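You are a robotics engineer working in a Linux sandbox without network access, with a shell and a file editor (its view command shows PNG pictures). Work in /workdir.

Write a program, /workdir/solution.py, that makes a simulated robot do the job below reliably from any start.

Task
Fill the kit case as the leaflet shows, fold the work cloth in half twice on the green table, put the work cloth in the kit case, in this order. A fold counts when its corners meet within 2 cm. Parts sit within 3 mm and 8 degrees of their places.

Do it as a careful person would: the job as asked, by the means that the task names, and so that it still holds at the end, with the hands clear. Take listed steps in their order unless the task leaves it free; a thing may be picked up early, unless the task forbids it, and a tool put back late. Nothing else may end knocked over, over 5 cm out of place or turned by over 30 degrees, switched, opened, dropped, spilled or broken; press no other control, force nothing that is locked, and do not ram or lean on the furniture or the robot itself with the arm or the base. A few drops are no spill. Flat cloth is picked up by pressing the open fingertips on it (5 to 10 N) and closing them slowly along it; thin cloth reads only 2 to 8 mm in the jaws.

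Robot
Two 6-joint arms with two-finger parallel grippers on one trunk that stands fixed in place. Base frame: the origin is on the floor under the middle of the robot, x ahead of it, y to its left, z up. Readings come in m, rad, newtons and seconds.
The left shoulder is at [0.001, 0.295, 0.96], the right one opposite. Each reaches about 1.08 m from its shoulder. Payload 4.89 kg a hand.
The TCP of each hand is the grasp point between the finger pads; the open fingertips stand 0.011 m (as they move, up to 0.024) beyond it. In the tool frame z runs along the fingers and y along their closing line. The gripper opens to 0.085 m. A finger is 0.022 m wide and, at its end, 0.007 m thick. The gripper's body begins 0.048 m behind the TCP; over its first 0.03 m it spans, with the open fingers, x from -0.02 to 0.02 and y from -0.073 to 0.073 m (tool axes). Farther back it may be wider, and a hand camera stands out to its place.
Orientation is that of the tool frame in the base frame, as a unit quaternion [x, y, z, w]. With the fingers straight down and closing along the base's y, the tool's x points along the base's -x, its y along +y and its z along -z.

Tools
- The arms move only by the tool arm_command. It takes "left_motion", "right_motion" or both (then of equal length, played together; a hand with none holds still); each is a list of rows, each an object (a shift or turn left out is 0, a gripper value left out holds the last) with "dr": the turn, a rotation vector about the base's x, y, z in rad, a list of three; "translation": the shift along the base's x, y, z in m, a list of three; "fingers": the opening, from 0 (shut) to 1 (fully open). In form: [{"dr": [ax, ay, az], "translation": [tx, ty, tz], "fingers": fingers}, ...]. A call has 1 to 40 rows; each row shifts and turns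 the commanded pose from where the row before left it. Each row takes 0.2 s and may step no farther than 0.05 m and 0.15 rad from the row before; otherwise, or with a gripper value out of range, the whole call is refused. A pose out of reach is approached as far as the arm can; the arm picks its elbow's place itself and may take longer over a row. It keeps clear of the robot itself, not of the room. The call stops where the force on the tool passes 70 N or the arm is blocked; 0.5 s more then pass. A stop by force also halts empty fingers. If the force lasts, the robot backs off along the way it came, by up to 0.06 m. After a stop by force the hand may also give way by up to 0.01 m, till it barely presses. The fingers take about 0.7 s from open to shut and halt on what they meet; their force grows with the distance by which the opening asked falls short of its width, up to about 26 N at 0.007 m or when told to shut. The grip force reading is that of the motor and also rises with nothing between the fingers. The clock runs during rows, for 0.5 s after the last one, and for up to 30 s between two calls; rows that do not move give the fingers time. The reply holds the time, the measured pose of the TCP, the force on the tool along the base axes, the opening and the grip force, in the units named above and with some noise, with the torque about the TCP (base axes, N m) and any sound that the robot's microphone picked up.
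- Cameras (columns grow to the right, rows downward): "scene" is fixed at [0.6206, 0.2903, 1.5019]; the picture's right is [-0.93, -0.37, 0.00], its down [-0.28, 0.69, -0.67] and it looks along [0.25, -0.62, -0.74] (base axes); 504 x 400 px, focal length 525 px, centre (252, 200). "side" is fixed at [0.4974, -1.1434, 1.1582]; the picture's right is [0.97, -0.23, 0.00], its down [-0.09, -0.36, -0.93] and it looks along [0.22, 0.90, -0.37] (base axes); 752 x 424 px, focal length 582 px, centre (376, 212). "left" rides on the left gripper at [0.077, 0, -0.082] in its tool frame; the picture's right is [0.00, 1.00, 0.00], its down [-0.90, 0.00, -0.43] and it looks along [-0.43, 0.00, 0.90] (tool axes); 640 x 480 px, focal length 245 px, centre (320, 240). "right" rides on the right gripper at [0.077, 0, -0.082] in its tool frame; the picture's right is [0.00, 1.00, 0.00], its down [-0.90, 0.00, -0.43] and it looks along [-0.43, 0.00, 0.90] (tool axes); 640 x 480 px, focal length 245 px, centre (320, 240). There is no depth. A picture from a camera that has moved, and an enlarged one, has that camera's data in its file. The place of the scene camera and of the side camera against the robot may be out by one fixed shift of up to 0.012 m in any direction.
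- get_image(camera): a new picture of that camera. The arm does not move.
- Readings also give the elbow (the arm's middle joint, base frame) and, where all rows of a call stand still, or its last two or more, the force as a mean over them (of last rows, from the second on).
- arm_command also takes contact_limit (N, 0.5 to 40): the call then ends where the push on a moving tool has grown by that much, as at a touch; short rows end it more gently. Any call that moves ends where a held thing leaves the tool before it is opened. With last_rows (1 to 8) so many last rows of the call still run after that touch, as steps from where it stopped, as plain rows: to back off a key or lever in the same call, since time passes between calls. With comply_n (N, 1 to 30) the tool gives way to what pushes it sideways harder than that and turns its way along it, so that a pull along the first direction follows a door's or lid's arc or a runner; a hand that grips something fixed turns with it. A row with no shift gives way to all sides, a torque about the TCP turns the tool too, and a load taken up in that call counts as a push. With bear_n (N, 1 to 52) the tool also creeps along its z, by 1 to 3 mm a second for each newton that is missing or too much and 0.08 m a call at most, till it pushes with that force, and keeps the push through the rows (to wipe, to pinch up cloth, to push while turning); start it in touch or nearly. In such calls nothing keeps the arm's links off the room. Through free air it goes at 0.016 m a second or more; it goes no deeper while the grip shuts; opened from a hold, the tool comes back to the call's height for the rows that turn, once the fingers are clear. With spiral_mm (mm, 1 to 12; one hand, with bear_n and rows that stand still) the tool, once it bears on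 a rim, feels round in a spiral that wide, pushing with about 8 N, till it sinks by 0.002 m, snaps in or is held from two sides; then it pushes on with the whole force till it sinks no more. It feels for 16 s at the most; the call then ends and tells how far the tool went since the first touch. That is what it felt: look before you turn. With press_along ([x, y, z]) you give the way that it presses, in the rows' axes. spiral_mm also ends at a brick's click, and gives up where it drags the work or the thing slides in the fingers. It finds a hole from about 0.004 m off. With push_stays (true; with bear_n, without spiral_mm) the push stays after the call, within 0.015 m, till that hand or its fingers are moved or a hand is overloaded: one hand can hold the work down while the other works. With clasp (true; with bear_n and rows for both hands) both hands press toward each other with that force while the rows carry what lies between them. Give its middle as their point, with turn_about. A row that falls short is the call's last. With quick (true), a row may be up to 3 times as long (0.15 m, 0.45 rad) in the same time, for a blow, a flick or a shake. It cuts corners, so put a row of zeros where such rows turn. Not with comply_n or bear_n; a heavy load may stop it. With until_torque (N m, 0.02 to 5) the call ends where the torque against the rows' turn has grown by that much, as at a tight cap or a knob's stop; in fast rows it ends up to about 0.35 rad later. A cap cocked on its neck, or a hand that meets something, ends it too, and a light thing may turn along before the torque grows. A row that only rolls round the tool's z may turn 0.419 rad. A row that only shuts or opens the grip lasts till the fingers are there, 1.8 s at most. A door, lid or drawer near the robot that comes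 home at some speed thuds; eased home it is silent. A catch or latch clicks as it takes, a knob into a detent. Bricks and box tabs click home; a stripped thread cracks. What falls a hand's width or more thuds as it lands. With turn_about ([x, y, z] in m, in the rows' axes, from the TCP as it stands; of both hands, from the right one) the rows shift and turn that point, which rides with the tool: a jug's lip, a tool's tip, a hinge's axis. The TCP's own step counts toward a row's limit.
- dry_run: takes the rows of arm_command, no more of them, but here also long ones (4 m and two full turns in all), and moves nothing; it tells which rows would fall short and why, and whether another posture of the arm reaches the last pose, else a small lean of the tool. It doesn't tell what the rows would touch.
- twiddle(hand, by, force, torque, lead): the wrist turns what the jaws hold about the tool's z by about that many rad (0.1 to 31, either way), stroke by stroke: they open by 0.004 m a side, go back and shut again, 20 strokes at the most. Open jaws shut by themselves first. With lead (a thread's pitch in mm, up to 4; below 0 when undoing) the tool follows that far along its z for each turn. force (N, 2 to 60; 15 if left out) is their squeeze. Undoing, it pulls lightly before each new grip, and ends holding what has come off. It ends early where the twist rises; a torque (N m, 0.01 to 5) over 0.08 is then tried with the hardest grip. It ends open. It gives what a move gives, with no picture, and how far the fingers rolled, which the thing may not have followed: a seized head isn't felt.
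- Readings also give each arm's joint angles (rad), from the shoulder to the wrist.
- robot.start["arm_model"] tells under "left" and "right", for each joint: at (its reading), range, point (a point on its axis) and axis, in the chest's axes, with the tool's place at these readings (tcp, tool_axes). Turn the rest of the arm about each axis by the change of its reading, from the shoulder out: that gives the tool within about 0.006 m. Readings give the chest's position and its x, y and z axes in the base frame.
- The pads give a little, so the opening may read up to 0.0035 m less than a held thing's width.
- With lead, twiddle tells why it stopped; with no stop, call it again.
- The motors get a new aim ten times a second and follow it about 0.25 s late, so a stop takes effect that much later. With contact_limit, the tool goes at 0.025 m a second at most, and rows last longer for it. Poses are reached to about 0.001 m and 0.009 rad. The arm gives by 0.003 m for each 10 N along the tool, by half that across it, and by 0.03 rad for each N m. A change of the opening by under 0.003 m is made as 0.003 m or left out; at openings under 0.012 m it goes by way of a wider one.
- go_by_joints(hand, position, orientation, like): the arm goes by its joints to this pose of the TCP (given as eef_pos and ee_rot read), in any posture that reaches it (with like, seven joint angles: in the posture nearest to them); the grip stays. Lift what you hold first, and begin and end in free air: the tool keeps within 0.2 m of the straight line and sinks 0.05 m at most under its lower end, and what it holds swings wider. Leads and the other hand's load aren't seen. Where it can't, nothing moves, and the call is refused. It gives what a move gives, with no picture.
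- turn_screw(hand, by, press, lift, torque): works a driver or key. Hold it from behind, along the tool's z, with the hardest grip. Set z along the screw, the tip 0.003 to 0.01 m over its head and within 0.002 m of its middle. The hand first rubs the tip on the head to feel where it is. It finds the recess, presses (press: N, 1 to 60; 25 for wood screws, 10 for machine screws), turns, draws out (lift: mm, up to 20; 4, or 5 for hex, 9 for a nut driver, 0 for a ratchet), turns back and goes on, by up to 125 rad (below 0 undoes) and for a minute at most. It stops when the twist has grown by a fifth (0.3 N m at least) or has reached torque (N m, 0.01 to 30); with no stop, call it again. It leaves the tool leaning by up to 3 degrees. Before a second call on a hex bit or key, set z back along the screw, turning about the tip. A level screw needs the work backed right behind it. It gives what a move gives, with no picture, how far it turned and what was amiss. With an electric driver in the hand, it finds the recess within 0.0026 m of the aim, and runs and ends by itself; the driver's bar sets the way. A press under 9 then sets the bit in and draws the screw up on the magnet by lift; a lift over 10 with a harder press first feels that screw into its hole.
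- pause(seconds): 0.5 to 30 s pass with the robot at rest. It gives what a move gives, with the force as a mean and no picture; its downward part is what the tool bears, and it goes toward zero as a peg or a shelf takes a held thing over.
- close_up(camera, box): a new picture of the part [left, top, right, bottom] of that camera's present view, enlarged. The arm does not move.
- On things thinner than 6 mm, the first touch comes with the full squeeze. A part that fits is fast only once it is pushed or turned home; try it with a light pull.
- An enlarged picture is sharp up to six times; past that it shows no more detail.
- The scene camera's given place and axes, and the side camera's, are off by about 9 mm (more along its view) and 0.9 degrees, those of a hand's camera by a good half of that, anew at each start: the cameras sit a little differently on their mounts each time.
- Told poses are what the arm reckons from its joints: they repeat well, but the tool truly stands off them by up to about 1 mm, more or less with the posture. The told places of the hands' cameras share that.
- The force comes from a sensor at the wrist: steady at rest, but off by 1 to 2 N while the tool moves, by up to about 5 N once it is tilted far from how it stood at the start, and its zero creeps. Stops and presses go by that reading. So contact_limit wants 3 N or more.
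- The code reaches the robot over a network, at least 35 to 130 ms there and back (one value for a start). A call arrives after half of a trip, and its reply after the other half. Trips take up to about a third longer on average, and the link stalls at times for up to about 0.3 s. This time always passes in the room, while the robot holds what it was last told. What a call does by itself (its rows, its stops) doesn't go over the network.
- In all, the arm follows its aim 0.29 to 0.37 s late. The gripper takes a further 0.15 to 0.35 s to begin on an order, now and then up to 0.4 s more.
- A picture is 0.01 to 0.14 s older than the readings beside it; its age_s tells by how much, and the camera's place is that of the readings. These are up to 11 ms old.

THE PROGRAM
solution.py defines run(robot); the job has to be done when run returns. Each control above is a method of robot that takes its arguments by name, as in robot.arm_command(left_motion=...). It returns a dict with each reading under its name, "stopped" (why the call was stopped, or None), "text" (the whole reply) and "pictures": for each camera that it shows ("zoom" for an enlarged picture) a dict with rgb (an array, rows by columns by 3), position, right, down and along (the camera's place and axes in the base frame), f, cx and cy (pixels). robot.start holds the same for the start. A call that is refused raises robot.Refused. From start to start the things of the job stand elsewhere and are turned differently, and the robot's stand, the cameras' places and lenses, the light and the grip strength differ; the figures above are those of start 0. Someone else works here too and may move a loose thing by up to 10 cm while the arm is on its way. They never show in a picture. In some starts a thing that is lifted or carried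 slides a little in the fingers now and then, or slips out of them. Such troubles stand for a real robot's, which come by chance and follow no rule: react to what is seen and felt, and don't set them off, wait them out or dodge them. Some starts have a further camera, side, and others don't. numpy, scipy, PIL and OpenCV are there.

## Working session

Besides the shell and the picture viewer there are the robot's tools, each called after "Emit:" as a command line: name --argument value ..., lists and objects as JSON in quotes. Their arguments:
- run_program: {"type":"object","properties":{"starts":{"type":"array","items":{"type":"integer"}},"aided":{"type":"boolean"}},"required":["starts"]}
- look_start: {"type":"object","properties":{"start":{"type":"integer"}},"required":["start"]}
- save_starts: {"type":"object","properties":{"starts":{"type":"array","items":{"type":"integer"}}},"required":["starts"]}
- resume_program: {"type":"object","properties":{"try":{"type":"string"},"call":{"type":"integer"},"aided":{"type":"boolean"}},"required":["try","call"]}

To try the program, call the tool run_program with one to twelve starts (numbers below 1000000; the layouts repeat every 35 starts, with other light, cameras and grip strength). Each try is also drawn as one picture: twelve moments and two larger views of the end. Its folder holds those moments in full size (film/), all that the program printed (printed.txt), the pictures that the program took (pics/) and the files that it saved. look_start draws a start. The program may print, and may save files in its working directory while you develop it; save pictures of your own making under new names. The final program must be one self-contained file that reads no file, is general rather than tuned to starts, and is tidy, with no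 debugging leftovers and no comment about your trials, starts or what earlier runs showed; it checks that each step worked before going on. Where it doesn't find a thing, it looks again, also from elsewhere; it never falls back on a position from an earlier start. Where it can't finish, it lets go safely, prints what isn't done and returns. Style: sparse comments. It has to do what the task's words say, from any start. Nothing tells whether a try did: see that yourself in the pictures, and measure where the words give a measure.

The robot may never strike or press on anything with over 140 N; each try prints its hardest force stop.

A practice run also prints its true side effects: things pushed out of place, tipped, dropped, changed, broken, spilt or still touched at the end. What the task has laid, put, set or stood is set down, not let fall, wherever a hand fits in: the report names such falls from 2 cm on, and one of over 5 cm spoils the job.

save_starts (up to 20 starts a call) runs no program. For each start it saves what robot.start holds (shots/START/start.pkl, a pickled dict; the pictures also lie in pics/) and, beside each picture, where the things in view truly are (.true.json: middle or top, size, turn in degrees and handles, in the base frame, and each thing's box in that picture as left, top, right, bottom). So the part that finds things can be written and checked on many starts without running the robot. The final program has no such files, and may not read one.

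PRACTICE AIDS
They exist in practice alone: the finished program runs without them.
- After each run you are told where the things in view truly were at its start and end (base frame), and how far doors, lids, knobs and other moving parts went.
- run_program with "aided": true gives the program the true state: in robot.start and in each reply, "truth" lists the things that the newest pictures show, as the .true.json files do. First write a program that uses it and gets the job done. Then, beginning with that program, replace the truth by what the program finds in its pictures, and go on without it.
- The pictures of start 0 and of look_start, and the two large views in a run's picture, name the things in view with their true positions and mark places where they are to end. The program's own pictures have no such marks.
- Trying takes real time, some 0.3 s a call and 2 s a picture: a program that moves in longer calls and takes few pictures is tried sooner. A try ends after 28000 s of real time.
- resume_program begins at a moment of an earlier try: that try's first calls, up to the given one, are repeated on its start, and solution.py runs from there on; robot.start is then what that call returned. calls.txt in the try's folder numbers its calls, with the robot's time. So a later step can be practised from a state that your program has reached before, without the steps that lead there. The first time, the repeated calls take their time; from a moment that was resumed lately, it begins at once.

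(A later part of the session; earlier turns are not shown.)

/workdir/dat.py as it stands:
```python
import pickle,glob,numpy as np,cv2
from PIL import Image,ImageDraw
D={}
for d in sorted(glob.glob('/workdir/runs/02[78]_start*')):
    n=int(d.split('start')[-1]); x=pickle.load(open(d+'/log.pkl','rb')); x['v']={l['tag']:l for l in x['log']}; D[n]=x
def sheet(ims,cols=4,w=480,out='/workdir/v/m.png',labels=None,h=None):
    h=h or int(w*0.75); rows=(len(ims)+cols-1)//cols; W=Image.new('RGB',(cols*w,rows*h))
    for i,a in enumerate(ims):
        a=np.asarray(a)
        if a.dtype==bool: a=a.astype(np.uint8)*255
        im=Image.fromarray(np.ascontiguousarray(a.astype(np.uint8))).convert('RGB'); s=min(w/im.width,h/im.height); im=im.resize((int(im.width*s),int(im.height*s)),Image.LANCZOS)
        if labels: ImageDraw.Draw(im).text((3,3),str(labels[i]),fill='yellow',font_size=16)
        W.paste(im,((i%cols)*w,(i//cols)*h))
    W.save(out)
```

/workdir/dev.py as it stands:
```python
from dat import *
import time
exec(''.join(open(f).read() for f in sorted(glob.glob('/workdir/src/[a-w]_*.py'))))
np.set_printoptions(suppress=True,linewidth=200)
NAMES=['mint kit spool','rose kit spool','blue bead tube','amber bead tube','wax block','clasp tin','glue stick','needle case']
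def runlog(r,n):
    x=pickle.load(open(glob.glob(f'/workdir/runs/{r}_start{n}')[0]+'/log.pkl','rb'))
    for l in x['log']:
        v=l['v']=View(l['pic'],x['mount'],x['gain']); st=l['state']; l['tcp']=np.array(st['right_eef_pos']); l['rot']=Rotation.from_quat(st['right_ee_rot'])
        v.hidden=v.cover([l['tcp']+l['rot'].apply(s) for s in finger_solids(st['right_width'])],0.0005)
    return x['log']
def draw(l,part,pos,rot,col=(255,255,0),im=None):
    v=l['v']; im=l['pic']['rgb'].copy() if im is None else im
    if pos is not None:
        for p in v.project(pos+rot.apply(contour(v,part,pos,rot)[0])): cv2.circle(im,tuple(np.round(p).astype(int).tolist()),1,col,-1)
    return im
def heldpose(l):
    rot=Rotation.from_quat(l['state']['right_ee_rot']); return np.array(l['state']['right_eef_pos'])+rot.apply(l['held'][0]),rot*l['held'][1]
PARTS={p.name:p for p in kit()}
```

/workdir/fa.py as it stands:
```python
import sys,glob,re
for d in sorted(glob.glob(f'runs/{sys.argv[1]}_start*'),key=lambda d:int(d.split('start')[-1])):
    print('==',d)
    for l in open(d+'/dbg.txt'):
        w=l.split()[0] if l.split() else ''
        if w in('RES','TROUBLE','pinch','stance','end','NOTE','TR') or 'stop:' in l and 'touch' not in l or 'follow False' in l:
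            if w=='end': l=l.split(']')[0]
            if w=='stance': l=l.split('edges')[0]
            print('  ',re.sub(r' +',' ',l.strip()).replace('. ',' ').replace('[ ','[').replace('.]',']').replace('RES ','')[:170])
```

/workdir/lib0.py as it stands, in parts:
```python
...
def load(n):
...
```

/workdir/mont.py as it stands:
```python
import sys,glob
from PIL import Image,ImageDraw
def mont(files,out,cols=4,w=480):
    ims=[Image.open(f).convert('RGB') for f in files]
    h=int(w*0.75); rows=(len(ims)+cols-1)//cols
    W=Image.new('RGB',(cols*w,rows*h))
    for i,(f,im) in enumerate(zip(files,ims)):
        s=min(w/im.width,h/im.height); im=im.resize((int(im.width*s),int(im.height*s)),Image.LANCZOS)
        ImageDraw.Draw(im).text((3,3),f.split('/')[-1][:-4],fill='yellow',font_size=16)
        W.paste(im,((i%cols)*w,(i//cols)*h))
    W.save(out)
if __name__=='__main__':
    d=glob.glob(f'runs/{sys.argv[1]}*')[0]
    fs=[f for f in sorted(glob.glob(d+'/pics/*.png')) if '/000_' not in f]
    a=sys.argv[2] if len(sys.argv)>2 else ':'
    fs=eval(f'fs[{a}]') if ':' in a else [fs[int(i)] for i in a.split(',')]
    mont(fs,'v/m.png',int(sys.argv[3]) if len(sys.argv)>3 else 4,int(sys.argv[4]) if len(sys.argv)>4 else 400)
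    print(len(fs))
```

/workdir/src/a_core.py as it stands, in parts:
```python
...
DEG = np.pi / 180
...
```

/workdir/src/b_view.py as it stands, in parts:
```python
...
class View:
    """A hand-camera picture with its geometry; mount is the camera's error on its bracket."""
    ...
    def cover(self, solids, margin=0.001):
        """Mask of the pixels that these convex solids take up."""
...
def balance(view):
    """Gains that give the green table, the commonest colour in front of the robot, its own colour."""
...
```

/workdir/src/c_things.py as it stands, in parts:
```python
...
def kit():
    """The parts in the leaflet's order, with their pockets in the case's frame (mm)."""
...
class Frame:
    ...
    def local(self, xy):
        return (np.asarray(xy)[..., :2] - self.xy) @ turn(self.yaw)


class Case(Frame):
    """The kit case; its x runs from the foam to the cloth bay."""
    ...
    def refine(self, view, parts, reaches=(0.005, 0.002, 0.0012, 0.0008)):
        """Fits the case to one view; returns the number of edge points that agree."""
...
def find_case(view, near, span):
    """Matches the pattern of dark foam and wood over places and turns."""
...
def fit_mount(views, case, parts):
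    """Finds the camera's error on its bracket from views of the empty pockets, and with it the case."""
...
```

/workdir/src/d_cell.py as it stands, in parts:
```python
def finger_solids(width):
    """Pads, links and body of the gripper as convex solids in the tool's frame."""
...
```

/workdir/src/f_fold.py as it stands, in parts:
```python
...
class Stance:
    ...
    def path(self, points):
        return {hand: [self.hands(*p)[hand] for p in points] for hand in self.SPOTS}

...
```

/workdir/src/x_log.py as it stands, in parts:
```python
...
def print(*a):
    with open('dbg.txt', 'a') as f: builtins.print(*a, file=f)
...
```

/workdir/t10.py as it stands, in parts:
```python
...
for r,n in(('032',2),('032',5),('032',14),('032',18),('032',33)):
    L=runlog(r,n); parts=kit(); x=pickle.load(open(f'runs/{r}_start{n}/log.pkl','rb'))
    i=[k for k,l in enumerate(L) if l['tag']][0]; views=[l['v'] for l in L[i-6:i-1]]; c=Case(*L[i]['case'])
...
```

Emit:
run_program --starts '[14,19,34,29,7,33,5,16]' --aided true

```text
start 14: the program ran to its end; ended at 241 s after 123 calls; force stops 0; side effects: none; picture: runs/052_start14/film.png
truly, at the start (base frame, m): kit case middle [0.842, -0.213, 0.755], turned -95.0 degrees; amber bead tube middle [0.866, -0.032, 0.772], turned -88.0 degrees; rose kit spool middle [0.802, -0.035, 0.766], turned -88.0 degrees; mint kit spool middle [0.863, 0.034, 0.766], turned -88.0 degrees; blue bead tube middle [0.799, 0.031, 0.772], turned -88.0 degrees; clasp tin middle [0.73, -0.037, 0.759], turned -88.0 degrees; needle case middle [0.924, -0.03, 0.77], turned -88.0 degrees; glue stick middle [0.921, 0.036, 0.775], turned -88.0 degrees; wax block middle [0.727, 0.03, 0.76], turned 2.0 degrees; work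 cloth middle [0.789, -0.461, 0.741], its own corners [[0.654, -0.326, 0.741], [0.653, -0.586, 0.741], [0.916, -0.591, 0.741], [0.917, -0.331, 0.741]], 100% lying open; green table top [0.95, -0.045, 0.74], turned -90.0 degrees; kit case top [0.905, -0.218, 0.746], turned -95.0 degrees; goods tray middle [0.819, -0.001, 0.746], turned -88.0 degrees; teal t-shirt middle [0.808, 0.317, 0.762], its own corners (two of the hem, then the upper outer ends) [[0.756, 0.31, 0.745], [0.775, 0.318, 0.742], [0.845, 0.259, 0.741], [0.723, 0.395, 0.741]], the middle of its top edge [0.855, 0.361, 0.742], 23% lying open
truly, at the end (base frame, m): kit case middle [0.842, -0.213, 0.755], turned -95.0 degrees; amber bead tube middle [0.866, -0.032, 0.772], turned -88.0 degrees; rose kit spool middle [0.802, -0.035, 0.766], turned -88.0 degrees; mint kit spool middle [0.863, 0.034, 0.766], turned -88.0 degrees; blue bead tube middle [0.799, 0.031, 0.772], turned -88.0 degrees; clasp tin middle [0.73, -0.037, 0.759], turned -88.0 degrees; needle case middle [0.924, -0.03, 0.77], turned -88.0 degrees; glue stick middle [0.921, 0.036, 0.775], turned -88.0 degrees; wax block middle [0.727, 0.03, 0.76], turned 2.0 degrees; work cloth middle [0.909, -0.215, 0.751], its own corners [[0.84, -0.271, 0.747], [0.842, -0.265, 0.753], [0.84, -0.27, 0.75], [0.844, -0.274, 0.748]], 27% lying open; green table top [0.95, -0.045, 0.74], turned -90.0 degrees; kit case top [0.905, -0.218, 0.746], turned -95.0 degrees; kit leaflet middle [1.133, -0.155, 0.873], turned -87.0 degrees; goods tray middle [0.819, -0.001, 0.746], turned -88.0 degrees

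start 19: the program ran to its end; ended at 227 s after 103 calls; force stops 0; side effects: none; picture: runs/052_start19/film.png
truly, at the start (base frame, m): kit case middle [0.753, -0.299, 0.755], turned -93.0 degrees; amber bead tube middle [0.801, -0.133, 0.772], turned -90.0 degrees; rose kit spool middle [0.737, -0.133, 0.766], turned -90.0 degrees; mint kit spool middle [0.801, -0.067, 0.766], turned -90.0 degrees; blue bead tube middle [0.737, -0.067, 0.772], turned -90.0 degrees; clasp tin middle [0.665, -0.132, 0.759], turned -90.0 degrees; needle case middle [0.859, -0.133, 0.77], turned -90.0 degrees; glue stick middle [0.859, -0.067, 0.775], turned -90.0 degrees; wax block middle [0.665, -0.065, 0.76], turned 0.0 degrees; work cloth middle [0.829, -0.583, 0.741], its own corners [[0.673, -0.474, 0.741], [0.718, -0.73, 0.741], [0.977, -0.688, 0.741], [0.932, -0.432, 0.741]], 100% lying open; green table top [0.9, -0.145, 0.74], turned -90.0 degrees; kit case top [0.817, -0.302, 0.746], turned -93.0 degrees; teal t-shirt middle [0.757, 0.217, 0.762], its own corners (two of the hem, then the upper outer ends) [[0.706, 0.21, 0.745], [0.725, 0.218, 0.742], [0.795, 0.159, 0.741], [0.673, 0.295, 0.741]], the middle of its top edge [0.805, 0.261, 0.742], 23% lying open; goods tray middle [0.755, -0.1, 0.746], turned -90.0 degrees
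truly, at the end (base frame, m): kit case middle [0.753, -0.299, 0.755], turned -93.0 degrees; amber bead tube middle [0.801, -0.133, 0.772], turned -90.0 degrees; rose kit spool middle [0.737, -0.133, 0.766], turned -90.0 degrees; mint kit spool middle [0.801, -0.067, 0.766], turned -90.0 degrees; blue bead tube middle [0.737, -0.067, 0.772], turned -90.0 degrees; clasp tin middle [0.665, -0.132, 0.759], turned -90.0 degrees; needle case middle [0.859, -0.133, 0.77], turned -90.0 degrees; glue stick middle [0.859, -0.067, 0.775], turned -90.0 degrees; wax block middle [0.665, -0.065, 0.76], turned 0.0 degrees; work cloth middle [0.82, -0.295, 0.751], its own corners [[0.753, -0.355, 0.747], [0.752, -0.349, 0.752], [0.754, -0.351, 0.751], [0.761, -0.356, 0.748]], 27% lying open; green table top [0.9, -0.145, 0.74], turned -90.0 degrees; kit case top [0.817, -0.302, 0.746], turned -93.0 degrees; kit leaflet middle [1.062, -0.202, 0.873], turned -92.0 degrees; goods tray middle [0.755, -0.1, 0.746], turned -90.0 degrees; teal t-shirt middle [0.757, 0.217, 0.762], its own corners (two of the hem, then the upper outer ends) [[0.706, 0.21, 0.745], [0.725, 0.218, 0.742], [0.795, 0.159, 0.741], [0.673, 0.295, 0.741]], the middle of its top edge [0.805, 0.261, 0.742], 23% lying open

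start 34: the program ran to its end; ended at 198 s after 96 calls; force stops 0; side effects: none; picture: runs/052_start34/film.png
truly, at the start (base frame, m): kit case middle [0.808, -0.263, 0.755], turned -94.0 degrees; amber bead tube middle [0.867, -0.084, 0.772], turned -90.0 degrees; rose kit spool middle [0.803, -0.083, 0.766], turned -90.0 degrees; mint kit spool middle [0.868, -0.018, 0.766], turned -90.0 degrees; blue bead tube middle [0.804, -0.017, 0.772], turned -90.0 degrees; clasp tin middle [0.731, -0.082, 0.759], turned -90.0 degrees; needle case middle [0.925, -0.084, 0.77], turned -90.0 degrees; glue stick middle [0.926, -0.018, 0.775], turned -90.0 degrees; wax block middle [0.732, -0.015, 0.76], turned 0.0 degrees; work cloth middle [0.78, -0.554, 0.741], its own corners [[0.647, -0.418, 0.741], [0.643, -0.678, 0.741], [0.906, -0.685, 0.741], [0.91, -0.425, 0.741]], 100% lying open; green table top [0.95, -0.095, 0.74], turned -90.0 degrees; kit case top [0.872, -0.268, 0.746], turned -94.0 degrees; goods tray middle [0.822, -0.05, 0.746], turned -90.0 degrees; teal t-shirt middle [0.807, 0.267, 0.762], its own corners (two of the hem, then the upper outer ends) [[0.756, 0.26, 0.745], [0.775, 0.269, 0.742], [0.845, 0.21, 0.741], [0.723, 0.345, 0.741]], the middle of its top edge [0.855, 0.311, 0.742], 23% lying open
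truly, at the end (base frame, m): kit case middle [0.808, -0.263, 0.755], turned -94.0 degrees; amber bead tube middle [0.867, -0.084, 0.772], turned -90.0 degrees; rose kit spool middle [0.803, -0.083, 0.766], turned -90.0 degrees; mint kit spool middle [0.868, -0.018, 0.766], turned -90.0 degrees; blue bead tube middle [0.804, -0.017, 0.772], turned -90.0 degrees; clasp tin middle [0.731, -0.082, 0.759], turned -90.0 degrees; needle case middle [0.925, -0.084, 0.77], turned -90.0 degrees; glue stick middle [0.926, -0.018, 0.775], turned -90.0 degrees; wax block middle [0.732, -0.015, 0.76], turned 0.0 degrees; work cloth middle [0.872, -0.266, 0.751], its own corners [[0.805, -0.328, 0.747], [0.804, -0.319, 0.752], [0.806, -0.321, 0.751], [0.813, -0.329, 0.748]], 26% lying open; green table top [0.95, -0.095, 0.74], turned -90.0 degrees; kit case top [0.872, -0.268, 0.746], turned -94.0 degrees; kit leaflet middle [1.095, -0.187, 0.873], turned -89.0 degrees; goods tray middle [0.822, -0.05, 0.746], turned -90.0 degrees

start 29: the program ran to its end; ended at 190 s after 96 calls; force stops 0; side effects: none; picture: runs/052_start29/film.png
truly, at the start (base frame, m): kit case middle [0.76, -0.301, 0.755], turned -93.0 degrees; amber bead tube middle [0.82, -0.13, 0.772], turned -88.0 degrees; rose kit spool middle [0.756, -0.133, 0.766], turned -88.0 degrees; mint kit spool middle [0.818, -0.064, 0.766], turned -88.0 degrees; blue bead tube middle [0.754, -0.067, 0.772], turned -88.0 degrees; clasp tin middle [0.684, -0.134, 0.759], turned -88.0 degrees; needle case middle [0.878, -0.128, 0.77], turned -88.0 degrees; glue stick middle [0.876, -0.062, 0.775], turned -88.0 degrees; wax block middle [0.682, -0.067, 0.76], turned 2.0 degrees; work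 cloth middle [0.806, -0.573, 0.741], its own corners [[0.673, -0.436, 0.741], [0.669, -0.697, 0.741], [0.931, -0.705, 0.741], [0.936, -0.445, 0.741]], 100% lying open; green table top [0.9, -0.145, 0.74], turned -90.0 degrees; kit case top [0.824, -0.304, 0.746], turned -93.0 degrees; goods tray middle [0.773, -0.099, 0.746], turned -88.0 degrees; teal t-shirt middle [0.757, 0.217, 0.762], its own corners (two of the hem, then the upper outer ends) [[0.706, 0.21, 0.745], [0.725, 0.219, 0.742], [0.795, 0.16, 0.741], [0.673, 0.295, 0.741]], the middle of its top edge [0.805, 0.261, 0.742], 23% lying open
truly, at the end (base frame, m): kit case middle [0.76, -0.301, 0.755], turned -93.0 degrees; amber bead tube middle [0.82, -0.13, 0.772], turned -88.0 degrees; rose kit spool middle [0.756, -0.133, 0.766], turned -88.0 degrees; mint kit spool middle [0.818, -0.064, 0.766], turned -88.0 degrees; blue bead tube middle [0.754, -0.067, 0.772], turned -88.0 degrees; clasp tin middle [0.684, -0.134, 0.759], turned -88.0 degrees; needle case middle [0.878, -0.128, 0.77], turned -88.0 degrees; glue stick middle [0.876, -0.062, 0.775], turned -88.0 degrees; wax block middle [0.682, -0.067, 0.76], turned 2.0 degrees; work cloth middle [0.825, -0.303, 0.751], its own corners [[0.758, -0.362, 0.747], [0.758, -0.359, 0.752], [0.759, -0.358, 0.75], [0.764, -0.364, 0.748]], 27% lying open; green table top [0.9, -0.145, 0.74], turned -90.0 degrees; kit case top [0.824, -0.304, 0.746], turned -93.0 degrees; kit leaflet middle [1.089, -0.324, 0.873], turned -89.0 degrees; goods tray middle [0.773, -0.099, 0.746], turned -88.0 degrees; teal t-shirt middle [0.757, 0.217, 0.762], its own corners (two of the hem, then the upper outer ends) [[0.706, 0.21, 0.745], [0.725, 0.219, 0.742], [0.795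, 0.16, 0.741], [0.673, 0.295, 0.741]], the middle of its top edge [0.805, 0.261, 0.742], 23% lying open

start 7: the program ran to its end; ended at 112 s after 81 calls; force stops 0; side effects: none; picture: runs/052_start7/film.png
truly, at the start (base frame, m): kit case middle [0.765, -0.241, 0.755], turned -90.0 degrees; amber bead tube middle [0.801, -0.083, 0.772], turned -90.0 degrees; rose kit spool middle [0.737, -0.083, 0.766], turned -90.0 degrees; mint kit spool middle [0.801, -0.017, 0.766], turned -90.0 degrees; blue bead tube middle [0.737, -0.017, 0.772], turned -90.0 degrees; clasp tin middle [0.665, -0.082, 0.759], turned -90.0 degrees; needle case middle [0.859, -0.083, 0.77], turned -90.0 degrees; glue stick middle [0.859, -0.017, 0.775], turned -90.0 degrees; wax block middle [0.665, -0.015, 0.76], turned 0.0 degrees; work cloth middle [0.761, -0.551, 0.741], its own corners [[0.627, -0.415, 0.741], [0.624, -0.675, 0.741], [0.887, -0.682, 0.741], [0.89, -0.421, 0.741]], 100% lying open; green table top [0.9, -0.095, 0.74], turned -90.0 degrees; kit case top [0.829, -0.241, 0.746], turned -90.0 degrees; goods tray middle [0.755, -0.05, 0.746], turned -90.0 degrees; teal t-shirt middle [0.757, 0.267, 0.762], its own corners (two of the hem, then the upper outer ends) [[0.706, 0.26, 0.745], [0.725, 0.268, 0.742], [0.795, 0.209, 0.741], [0.673, 0.345, 0.741]], the middle of its top edge [0.805, 0.311, 0.742], 23% lying open
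truly, at the end (base frame, m): kit case middle [0.765, -0.241, 0.755], turned -90.0 degrees; amber bead tube middle [0.801, -0.083, 0.772], turned -90.0 degrees; rose kit spool middle [0.737, -0.083, 0.766], turned -90.0 degrees; mint kit spool middle [0.801, -0.017, 0.766], turned -90.0 degrees; blue bead tube middle [0.737, -0.017, 0.772], turned -90.0 degrees; clasp tin middle [0.665, -0.082, 0.759], turned -90.0 degrees; needle case middle [0.859, -0.083, 0.77], turned -90.0 degrees; glue stick middle [0.859, -0.017, 0.775], turned -90.0 degrees; wax block middle [0.665, -0.015, 0.76], turned 0.0 degrees; work cloth middle [0.761, -0.551, 0.741], its own corners [[0.627, -0.415, 0.741], [0.624, -0.675, 0.741], [0.887, -0.682, 0.741], [0.89, -0.421, 0.741]], 100% lying open; green table top [0.9, -0.095, 0.74], turned -90.0 degrees; kit case top [0.829, -0.241, 0.746], turned -90.0 degrees; goods tray middle [0.755, -0.05, 0.746], turned -90.0 degrees; kit leaflet middle [1.081, -0.292, 0.873], turned -96.0 degrees; teal t-shirt middle [0.757, 0.267, 0.762], its own corners (two of the hem, then the upper outer ends) [[0.706, 0.26, 0.745], [0.725, 0.268, 0.742], [0.795, 0.209, 0.741], [0.673, 0.345, 0.741]], the middle of its top edge [0.805, 0.311, 0.742], 23% lying open
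TROUBLE the kit case was not found

start 33: the program ran to its end; ended at 209 s after 96 calls; force stops 0; side effects: none; picture: runs/052_start33/film.png
truly, at the start (base frame, m): kit case middle [0.81, -0.209, 0.755], turned -99.0 degrees; amber bead tube middle [0.851, -0.033, 0.772], turned -90.0 degrees; rose kit spool middle [0.787, -0.033, 0.766], turned -90.0 degrees; mint kit spool middle [0.851, 0.033, 0.766], turned -90.0 degrees; blue bead tube middle [0.787, 0.033, 0.772], turned -90.0 degrees; clasp tin middle [0.715, -0.032, 0.759], turned -90.0 degrees; needle case middle [0.909, -0.033, 0.77], turned -90.0 degrees; glue stick middle [0.909, 0.033, 0.775], turned -90.0 degrees; wax block middle [0.715, 0.035, 0.76], turned 0.0 degrees; work cloth middle [0.777, -0.484, 0.741], its own corners [[0.654, -0.338, 0.741], [0.632, -0.597, 0.741], [0.893, -0.623, 0.741], [0.915, -0.364, 0.741]], 100% lying open; green table top [0.95, -0.045, 0.74], turned -90.0 degrees; kit case top [0.873, -0.219, 0.746], turned -99.0 degrees; goods tray middle [0.805, 0.0, 0.746], turned -90.0 degrees
truly, at the end (base frame, m): kit case middle [0.81, -0.209, 0.755], turned -99.0 degrees; amber bead tube middle [0.851, -0.033, 0.772], turned -90.0 degrees; rose kit spool middle [0.787, -0.033, 0.766], turned -90.0 degrees; mint kit spool middle [0.851, 0.033, 0.766], turned -90.0 degrees; blue bead tube middle [0.787, 0.033, 0.772], turned -90.0 degrees; clasp tin middle [0.715, -0.032, 0.759], turned -90.0 degrees; needle case middle [0.909, -0.033, 0.77], turned -90.0 degrees; glue stick middle [0.909, 0.033, 0.775], turned -90.0 degrees; wax block middle [0.715, 0.035, 0.76], turned 0.0 degrees; work cloth middle [0.874, -0.218, 0.751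], its own corners [[0.799, -0.268, 0.747], [0.8, -0.265, 0.752], [0.801, -0.267, 0.751], [0.806, -0.269, 0.749]], 27% lying open; green table top [0.95, -0.045, 0.74], turned -90.0 degrees; kit case top [0.873, -0.219, 0.746], turned -99.0 degrees; kit leaflet middle [1.124, -0.067, 0.873], turned -90.0 degrees; goods tray middle [0.805, 0.0, 0.746], turned -90.0 degrees

start 5: the program ran to its end; ended at 187 s after 96 calls; force stops 0; side effects: none; picture: runs/052_start5/film.png
truly, at the start (base frame, m): kit case middle [0.75, -0.205, 0.755], turned -95.0 degrees; amber bead tube middle [0.787, -0.031, 0.772], turned -91.0 degrees; rose kit spool middle [0.723, -0.029, 0.766], turned -91.0 degrees; mint kit spool middle [0.788, 0.035, 0.766], turned -91.0 degrees; blue bead tube middle [0.724, 0.037, 0.772], turned -91.0 degrees; clasp tin middle [0.651, -0.027, 0.759], turned -91.0 degrees; needle case middle [0.845, -0.031, 0.77], turned -91.0 degrees; glue stick middle [0.846, 0.035, 0.775], turned -91.0 degrees; wax block middle [0.652, 0.04, 0.76], turned -1.0 degrees; work cloth middle [0.825, -0.493, 0.741], its own corners [[0.713, -0.338, 0.741], [0.672, -0.595, 0.741], [0.93, -0.64, 0.741], [0.972, -0.384, 0.741]], 100% lying open; green table top [0.9, -0.045, 0.74], turned -90.0 degrees; kit case top [0.814, -0.211, 0.746], turned -95.0 degrees; goods tray middle [0.742, 0.003, 0.746], turned -91.0 degrees; teal t-shirt middle [0.757, 0.317, 0.762], its own corners (two of the hem, then the upper outer ends) [[0.706, 0.31, 0.745], [0.725, 0.319, 0.742], [0.795, 0.26, 0.741], [0.673, 0.395, 0.741]], the middle of its top edge [0.805, 0.361, 0.742], 23% lying open
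truly, at the end (base frame, m): kit case middle [0.75, -0.205, 0.755], turned -95.0 degrees; amber bead tube middle [0.787, -0.031, 0.772], turned -91.0 degrees; rose kit spool middle [0.723, -0.029, 0.766], turned -91.0 degrees; mint kit spool middle [0.788, 0.035, 0.766], turned -91.0 degrees; blue bead tube middle [0.724, 0.037, 0.772], turned -91.0 degrees; clasp tin middle [0.651, -0.027, 0.759], turned -91.0 degrees; needle case middle [0.845, -0.031, 0.77], turned -91.0 degrees; glue stick middle [0.846, 0.035, 0.775], turned -91.0 degrees; wax block middle [0.652, 0.04, 0.76], turned -1.0 degrees; work cloth middle [0.812, -0.209, 0.751], its own corners [[0.742, -0.263, 0.747], [0.743, -0.262, 0.752], [0.744, -0.264, 0.751], [0.747, -0.264, 0.748]], 27% lying open; green table top [0.9, -0.045, 0.74], turned -90.0 degrees; kit case top [0.814, -0.211, 0.746], turned -95.0 degrees; kit leaflet middle [1.094, -0.177, 0.873], turned -93.0 degrees; goods tray middle [0.742, 0.003, 0.746], turned -91.0 degrees; teal t-shirt middle [0.757, 0.317, 0.762], its own corners (two of the hem, then the upper outer ends) [[0.706, 0.31, 0.745], [0.725, 0.319, 0.742], [0.795, 0.26, 0.741], [0.673, 0.395, 0.741]], the middle of its top edge [0.805, 0.361, 0.742], 23% lying open

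start 16: the program ran to its end; ended at 205 s after 96 calls; force stops 0; side effects: none; picture: runs/052_start16/film.png
truly, at the start (base frame, m): kit case middle [0.824, -0.199, 0.755], turned -93.0 degrees; amber bead tube middle [0.828, -0.036, 0.772], turned -89.0 degrees; rose kit spool middle [0.764, -0.037, 0.766], turned -89.0 degrees; mint kit spool middle [0.828, 0.03, 0.766], turned -89.0 degrees; blue bead tube middle [0.764, 0.029, 0.772], turned -89.0 degrees; clasp tin middle [0.692, -0.036, 0.759], turned -89.0 degrees; needle case middle [0.886, -0.035, 0.77], turned -89.0 degrees; glue stick middle [0.886, 0.031, 0.775], turned -89.0 degrees; wax block middle [0.692, 0.031, 0.76], turned 1.0 degrees; work cloth middle [0.762, -0.482, 0.741], its own corners [[0.62, -0.354, 0.741], [0.632, -0.614, 0.741], [0.894, -0.606, 0.741], [0.883, -0.346, 0.741]], 100% lying open; green table top [0.95, -0.045, 0.74], turned -90.0 degrees; kit case top [0.888, -0.202, 0.746], turned -93.0 degrees; goods tray middle [0.782, -0.004, 0.746], turned -89.0 degrees; calculator middle [0.5, -0.78, 0.81], turned 174.0 degrees
truly, at the end (base frame, m): kit case middle [0.824, -0.199, 0.755], turned -93.0 degrees; amber bead tube middle [0.828, -0.036, 0.772], turned -89.0 degrees; rose kit spool middle [0.764, -0.037, 0.766], turned -89.0 degrees; mint kit spool middle [0.828, 0.03, 0.766], turned -89.0 degrees; blue bead tube middle [0.764, 0.029, 0.772], turned -89.0 degrees; clasp tin middle [0.692, -0.036, 0.759], turned -89.0 degrees; needle case middle [0.886, -0.035, 0.77], turned -89.0 degrees; glue stick middle [0.886, 0.031, 0.775], turned -89.0 degrees; wax block middle [0.692, 0.031, 0.76], turned 1.0 degrees; work cloth middle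 [0.892, -0.199, 0.751], its own corners [[0.821, -0.256, 0.747], [0.823, -0.252, 0.752], [0.824, -0.253, 0.751], [0.829, -0.258, 0.748]], 27% lying open; green table top [0.95, -0.045, 0.74], turned -90.0 degrees; kit case top [0.888, -0.202, 0.746], turned -93.0 degrees; kit leaflet middle [1.127, -0.171, 0.873], turned -88.0 degrees; goods tray middle [0.782, -0.004, 0.746], turned -89.0 degrees
```

```bash
cd /workdir; python3 fa.py 052
```

```text
== runs/052_start5
   stance [0.679 -0.451] -5 lean 30 0 0.055
   NOTE hands [[5.3, 93.4], [0.1, -100.6]] bias 4.7 0.102
   pinch [44] None [(2.1, 8.0, 6.3), (2.1, 6.2, 0.9)]
   fold1 L [-5 -0] R [0 0] mid [2 -1] size [259 128] 328
   NOTE berth 0.16 0 8.9
   pinch scoop [69] 2.4 [2.1 -0.7 -1.1]
   fold2 [2 1] max 6.0 mid [2 -65] moved [0 0] size [125 130] 165
   pinch scoop [86] 3.8 [1.9 0.4 2.7]
   end max 6.0 centre [-2 2] z 5.0 [1 6 5 2]
== runs/052_start7
   TROUBLE the kit case was not found
   end max 373.0 centre [-77 -303] z -5.0 [-5 -5 -5 -5]
== runs/052_start14
   stance [0.691 -0.456] 0 lean 30 0 0.065
   NOTE hands [[-0.1, 91.4], [-2.9, -103.1]] bias 0.3 0.102
   pinch [71] None [(1.6, 6.9, 7.4), (1.9, 6.7, 0.8)]
   fold1 L [-4 1] R [3 1] mid [24 0] size [259 111] 290
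   NOTE berth 0.2 5 7.2
   pinch scoop [96] 2.6 [-3.1 -2 2.7]
   fold2 [-4 -2] max 9.0 mid [5 -67] moved [-0 -0] size [125 127] 165
   pinch scoop [113] 5.1 [-2.3 -1.9 3.3]
   end max 10.0 centre [6 4] z 5.0 [1 7 4 2]
== runs/052_start16
   stance [0.691 -0.454] 0 lean 30 0 0.065
   NOTE hands [[3.4, 90.2], [-0.4, -104.4]] bias 3.7 0.102
   pinch [44] None [(2.1, 6.2, 5.0), (2.1, 6.5, 1.4)]
   fold1 L [-7 0] R [1 -0] mid [23 2] size [260 115] 298
   NOTE berth 0.18 0 11.8
   pinch scoop [69] 2.4 [1 -0.9 0.4]
   fold2 [-2 -0] max 7.0 mid [5 -66] moved [-0 0] size [122 130] 164
   pinch scoop [86] 5.3 [1 -0.1 1.9]
   end max 9.0 centre [5 5] z 5.0 [1 6 5 2]
== runs/052_start19
   stance [0.601 -0.544] 0 lean 35 10 0.105
   NOTE hands [[4.3, 90.7], [-0.6, -104.6]] bias 3.6 0.102
   pinch [44] None [(1.9, 7.1, 6.2), (1.9, 6.9, 0.8)]
   fold1 L [-9 0] R [2 3] mid [44 3] size [259 114] 295
   NOTE berth 0.16 0 11.6
   pinch scoop [69] 2.3 [0.1 0.7 0.1]
   fold2 [-4 -2] max 9.0 mid [7 -65] moved [0 0] size [122 131] 164
   pinch scoop [93] 4.2 [0.5 2 3.9]
   end max 12.0 centre [4 10] z 5.0 [1 6 5 2]
== runs/052_start29
   stance [0.605 -0.543] 0 lean 35 10 0.105
   NOTE hands [[2.7, 92.1], [2.4, -103.0]] bias -0.1 0.102
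   pinch [44] None [(2.0, 6.7, 7.8), (2.0, 6.8, 1.3)]
   fold1 L [-8 1] R [1 2] mid [40 1] size [258 116] 298
   NOTE berth 0.16 0 9.6
   pinch scoop [69] 2.4 [0.5 0 1 ]
   fold2 [-4 -1] max 8.0 mid [5 -62] moved [-0 0] size [122 131] 163
   pinch scoop [86] 4.3 [0.8 0.6 2.9]
   end max 9.0 centre [-1 1] z 5.0 [1 6 4 2]
== runs/052_start33
   stance [0.673 -0.455] 0 lean 25 0 0.085
   NOTE hands [[1.9, 90.9], [1.7, -103.0]] bias 0.5 0.102
   pinch [44] None [(2.2, 7.0, 5.5), (2.2, 6.9, 1.3)]
   fold1 L [-8 0] R [1 1] mid [34 0] size [258 116] 297
   NOTE berth 0.16 0 7.7
   pinch scoop [69] 2.5 [0.1 -0.4 0.3]
   fold2 [2 -0] max 8.0 mid [2 -64] moved [0 0] size [124 130] 165
   pinch scoop [86] 4.7 [0.1 0.1 2.3]
   end max 8.0 centre [0 -0] z 5.0 [1 6 5 3]
== runs/052_start34
   stance [0.651 -0.507] 0 lean 35 10 0.105
   NOTE hands [[3.8, 92.1], [-2.1, -103.4]] bias 2.5 0.102
   pinch [44] None [(2.1, 7.1, 7.3), (2.3, 6.5, 1.3)]
   fold1 L [-8 1] R [1 1] mid [43 2] size [260 114] 297
   NOTE berth 0.18 5 6.5
   pinch scoop [69] 3.2 [2.5 2.3 5 ]
   fold2 [-4 -2] max 9.0 mid [6 -65] moved [-0 -0] size [122 129] 164
   pinch scoop [86] 5.3 [1.9 2.5 6.5]
   end max 14.0 centre [1 3] z 5.0 [1 6 5 2]
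```

```bash
cd /workdir; cat > t22.py <<'EOF'
from dev import *
import sys
from mont import *
def replay(r,n,show=False):
    x=pickle.load(open(f'runs/{r}_start{n}/log.pkl','rb')); L=[l for l in x['log'] if l['tag']=='']
    k=0
    while k+7<=len(L) and L[k]['pic']['rgb'].shape==(480,640,3) and L[k]['pic']['f']<300:
        g=L[k:k+7]; k+=7
        gain=balance(View(g[0]['pic'],np.zeros(6)))
        t=g[-1]['T']['kit case']; case=Case(t['centre'][:2],(t['yaw']+90)*DEG)
        views=[]
        for l in g[2:]:
            v=View(l['pic'],np.zeros(6),gain); st=l['state']; tcp=np.array(st['right_eef_pos']); rot=Rotation.from_quat(st['right_ee_rot'])
            v.hidden=v.cover([tcp+rot.apply(s) for s in finger_solids(st['right_width'])],0.0005); views.append(v)
        parts=kit(); cases=[find_case(v,case.xy,0.04) for v in views]
        info=[c and (c.refine(v,parts,(0.008,0.004)), (case.local(c.xy)*1e3).round().tolist(), round((c.yaw-case.yaw)/DEG,1)) for c,v in zip(cases,views)]
        print(r,n,gain.round(2),info)
        print('    ->',fit_mount(views,case,parts) is not None)
        if show and k==7: cv2.imwrite('v/m.png',np.hstack([cv2.resize(np.clip(v.rgb,0,255).astype(np.uint8),(384,288)) for v in views])[...,::-1])
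if __name__=='__main__':
    replay('052',14); replay('052',7,True)
EOF
python3 t22.py
```

```text
052 14 [0.97 1.02 1.12] [(77, [-4.0, -3.0], np.float64(0.6)), (192, [-3.0, -2.0], np.float64(0.9)), (144, [-2.0, 3.0], np.float64(0.6)), (87, [-1.0, 3.0], np.float64(0.5)), (87, [1.0, -1.0], np.float64(0.5))]
    -> False
052 14 [0.88 0.94 1.02] [(70, [-4.0, -3.0], np.float64(0.7)), (199, [-3.0, -2.0], np.float64(0.8)), (153, [-2.0, 3.0], np.float64(0.6)), (83, [-1.0, 3.0], np.float64(0.3)), (86, [1.0, -1.0], np.float64(0.5))]
    -> True
052 7 [1.22 1.31 1.42] [(14, [1.0, -18.0], np.float64(-0.2)), (40, [0.0, -12.0], np.float64(-1.5)), (40, [3.0, 8.0], np.float64(-0.9)), (30, [4.0, 7.0], np.float64(2.3)), (28, [19.0, -13.0], np.float64(-1.7))]
    -> False
052 7 [1.18 1.26 1.36] [(14, [1.0, -17.0], np.float64(-0.1)), (43, [0.0, -10.0], np.float64(-1.2)), (37, [4.0, 8.0], np.float64(-1.1)), (30, [5.0, 8.0], np.float64(2.5)), (23, [21.0, -12.0], np.float64(-3.4))]
    -> False
052 7 [1.13 1.2  1.3 ] [(14, [2.0, -19.0], np.float64(0.3)), (29, [-0.0, -8.0], np.float64(-0.9)), (47, [2.0, 7.0], np.float64(-0.6)), (28, [4.0, 17.0], np.float64(0.1)), (28, [14.0, 14.0], np.float64(2.9))]
    -> False
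052 7 [1.21 1.29 1.39] [(10, [1.0, -18.0], np.float64(-0.3)), (31, [0.0, -12.0], np.float64(-1.6)), (37, [3.0, 7.0], np.float64(-1.1)), (30, [4.0, 6.0], np.float64(2.2)), (24, [19.0, -13.0], np.float64(-3.5))]
    -> False
```

View /workdir/v/m.png

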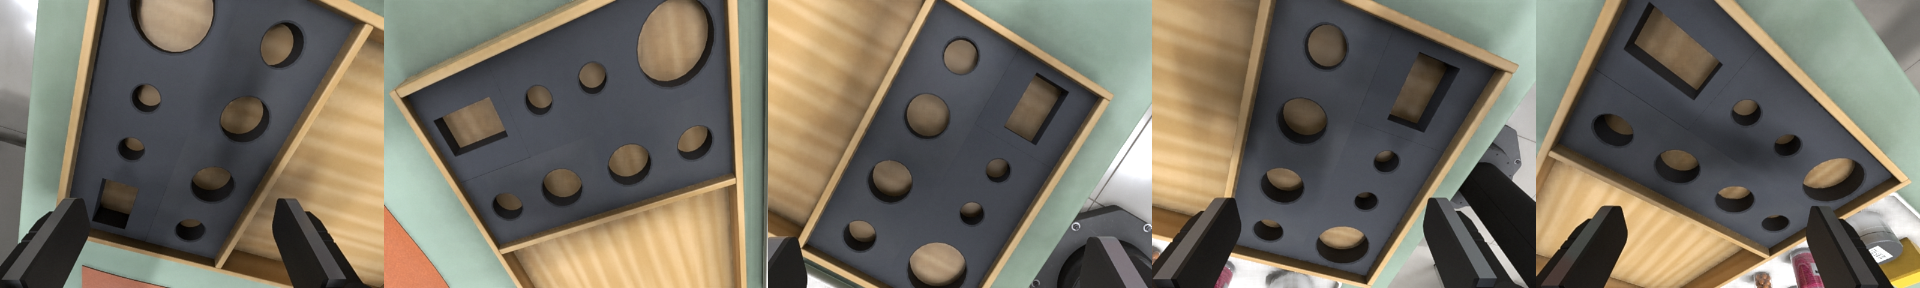

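```bash
cd /workdir; cat > t23.py <<'EOF'
from dev import *
import sys, os
def groups():
    out=[]
    for d in sorted(glob.glob('runs/0[345]*_start*')):
        if not os.path.exists(d+'/log.pkl'): continue
        x=pickle.load(open(d+'/log.pkl','rb')); L=[l for l in x['log'] if l.get('tag')=='']
        k=0
        while k+7<=len(L) and L[k]['pic']['f']<300 and L[k+1]['pic']['f']<300 and L[k+2]['pic']['f']>300:
            g=L[k:k+7]; k+=7
            out.append((d[5:],k//7,[dict(pic=l['pic'],state=l['state']) for l in g],g[-1]['T']['kit case'],x['mount']))
    return out
if __name__=='__main__':
    G=groups(); pickle.dump(G,open('cal.pkl','wb'))
    seen={}
    for d,k,g,t,m in G: seen[int(d.split('start')[1])]=m
    print(len(G),[ (d,k) for d,k,*_ in G if k>1])
    for n in sorted(seen): print(n,(seen[n][:3]*1e3).round(1),(seen[n][3:]/DEG).round(2))
EOF
python3 t23.py; nproc
```

```text
69 [('035_start3', 2), ('035_start7', 2), ('040_start8', 2), ('040_start8', 3), ('041_start3', 2), ('042_start3', 2), ('045_start2', 2), ('046_start14', 2), ('052_start14', 2), ('052_start7', 2), ('052_start7', 3), ('052_start7', 4)]
0 [-1.5 -2.3 -5.1] [-0.41  0.01 -0.14]
1 [-0.7 -0.5 -7.9] [ 0.26 -0.11  0.22]
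2 [4.5 0.4 0.6] [-0.72 -0.12  0.19]
3 [ 2.  -4.4 14.2] [-1.02 -0.08 -0.14]
4 [-4.3 -9.2  8.5] [ 0.12  0.02 -0.44]
5 [-1.3  0.2  1.9] [-0.07 -0.18 -0.28]
7 [0. 0. 0.] [0. 0. 0.]
8 [ 3.3 -0.9  6.1] [0.02 1.02 0.04]
9 [-0.4  0.1  3.5] [0.17 0.51 0.46]
10 [ -5.9  -6.9 -11.1] [-0.19 -0.74  0.26]
11 [ 3.5 -1.2  0.3] [ 0.15  0.26 -0.2 ]
12 [-3.1 -2.  -1.6] [ 0.21 -0.32 -0.07]
14 [ 4.6 -1.9  3. ] [ 0.02  0.49 -0.28]
16 [-4.   1.8  1.5] [0.19 0.01 0.07]
18 [ 2.  -1.3  8.2] [-0.15  0.15  0.09]
19 [ 3.1 -1.2 10.7] [-0.43 -0.25  0.17]
29 [ 3.1 -1.  -7. ] [-0.08 -0.19 -0.2 ]
33 [-3.6 -4.5 -5.7] [0.66 0.18 0.03]
34 [-3.1 -0.3 -4.8] [ 0.04 -0.31 -0.23]
2
```

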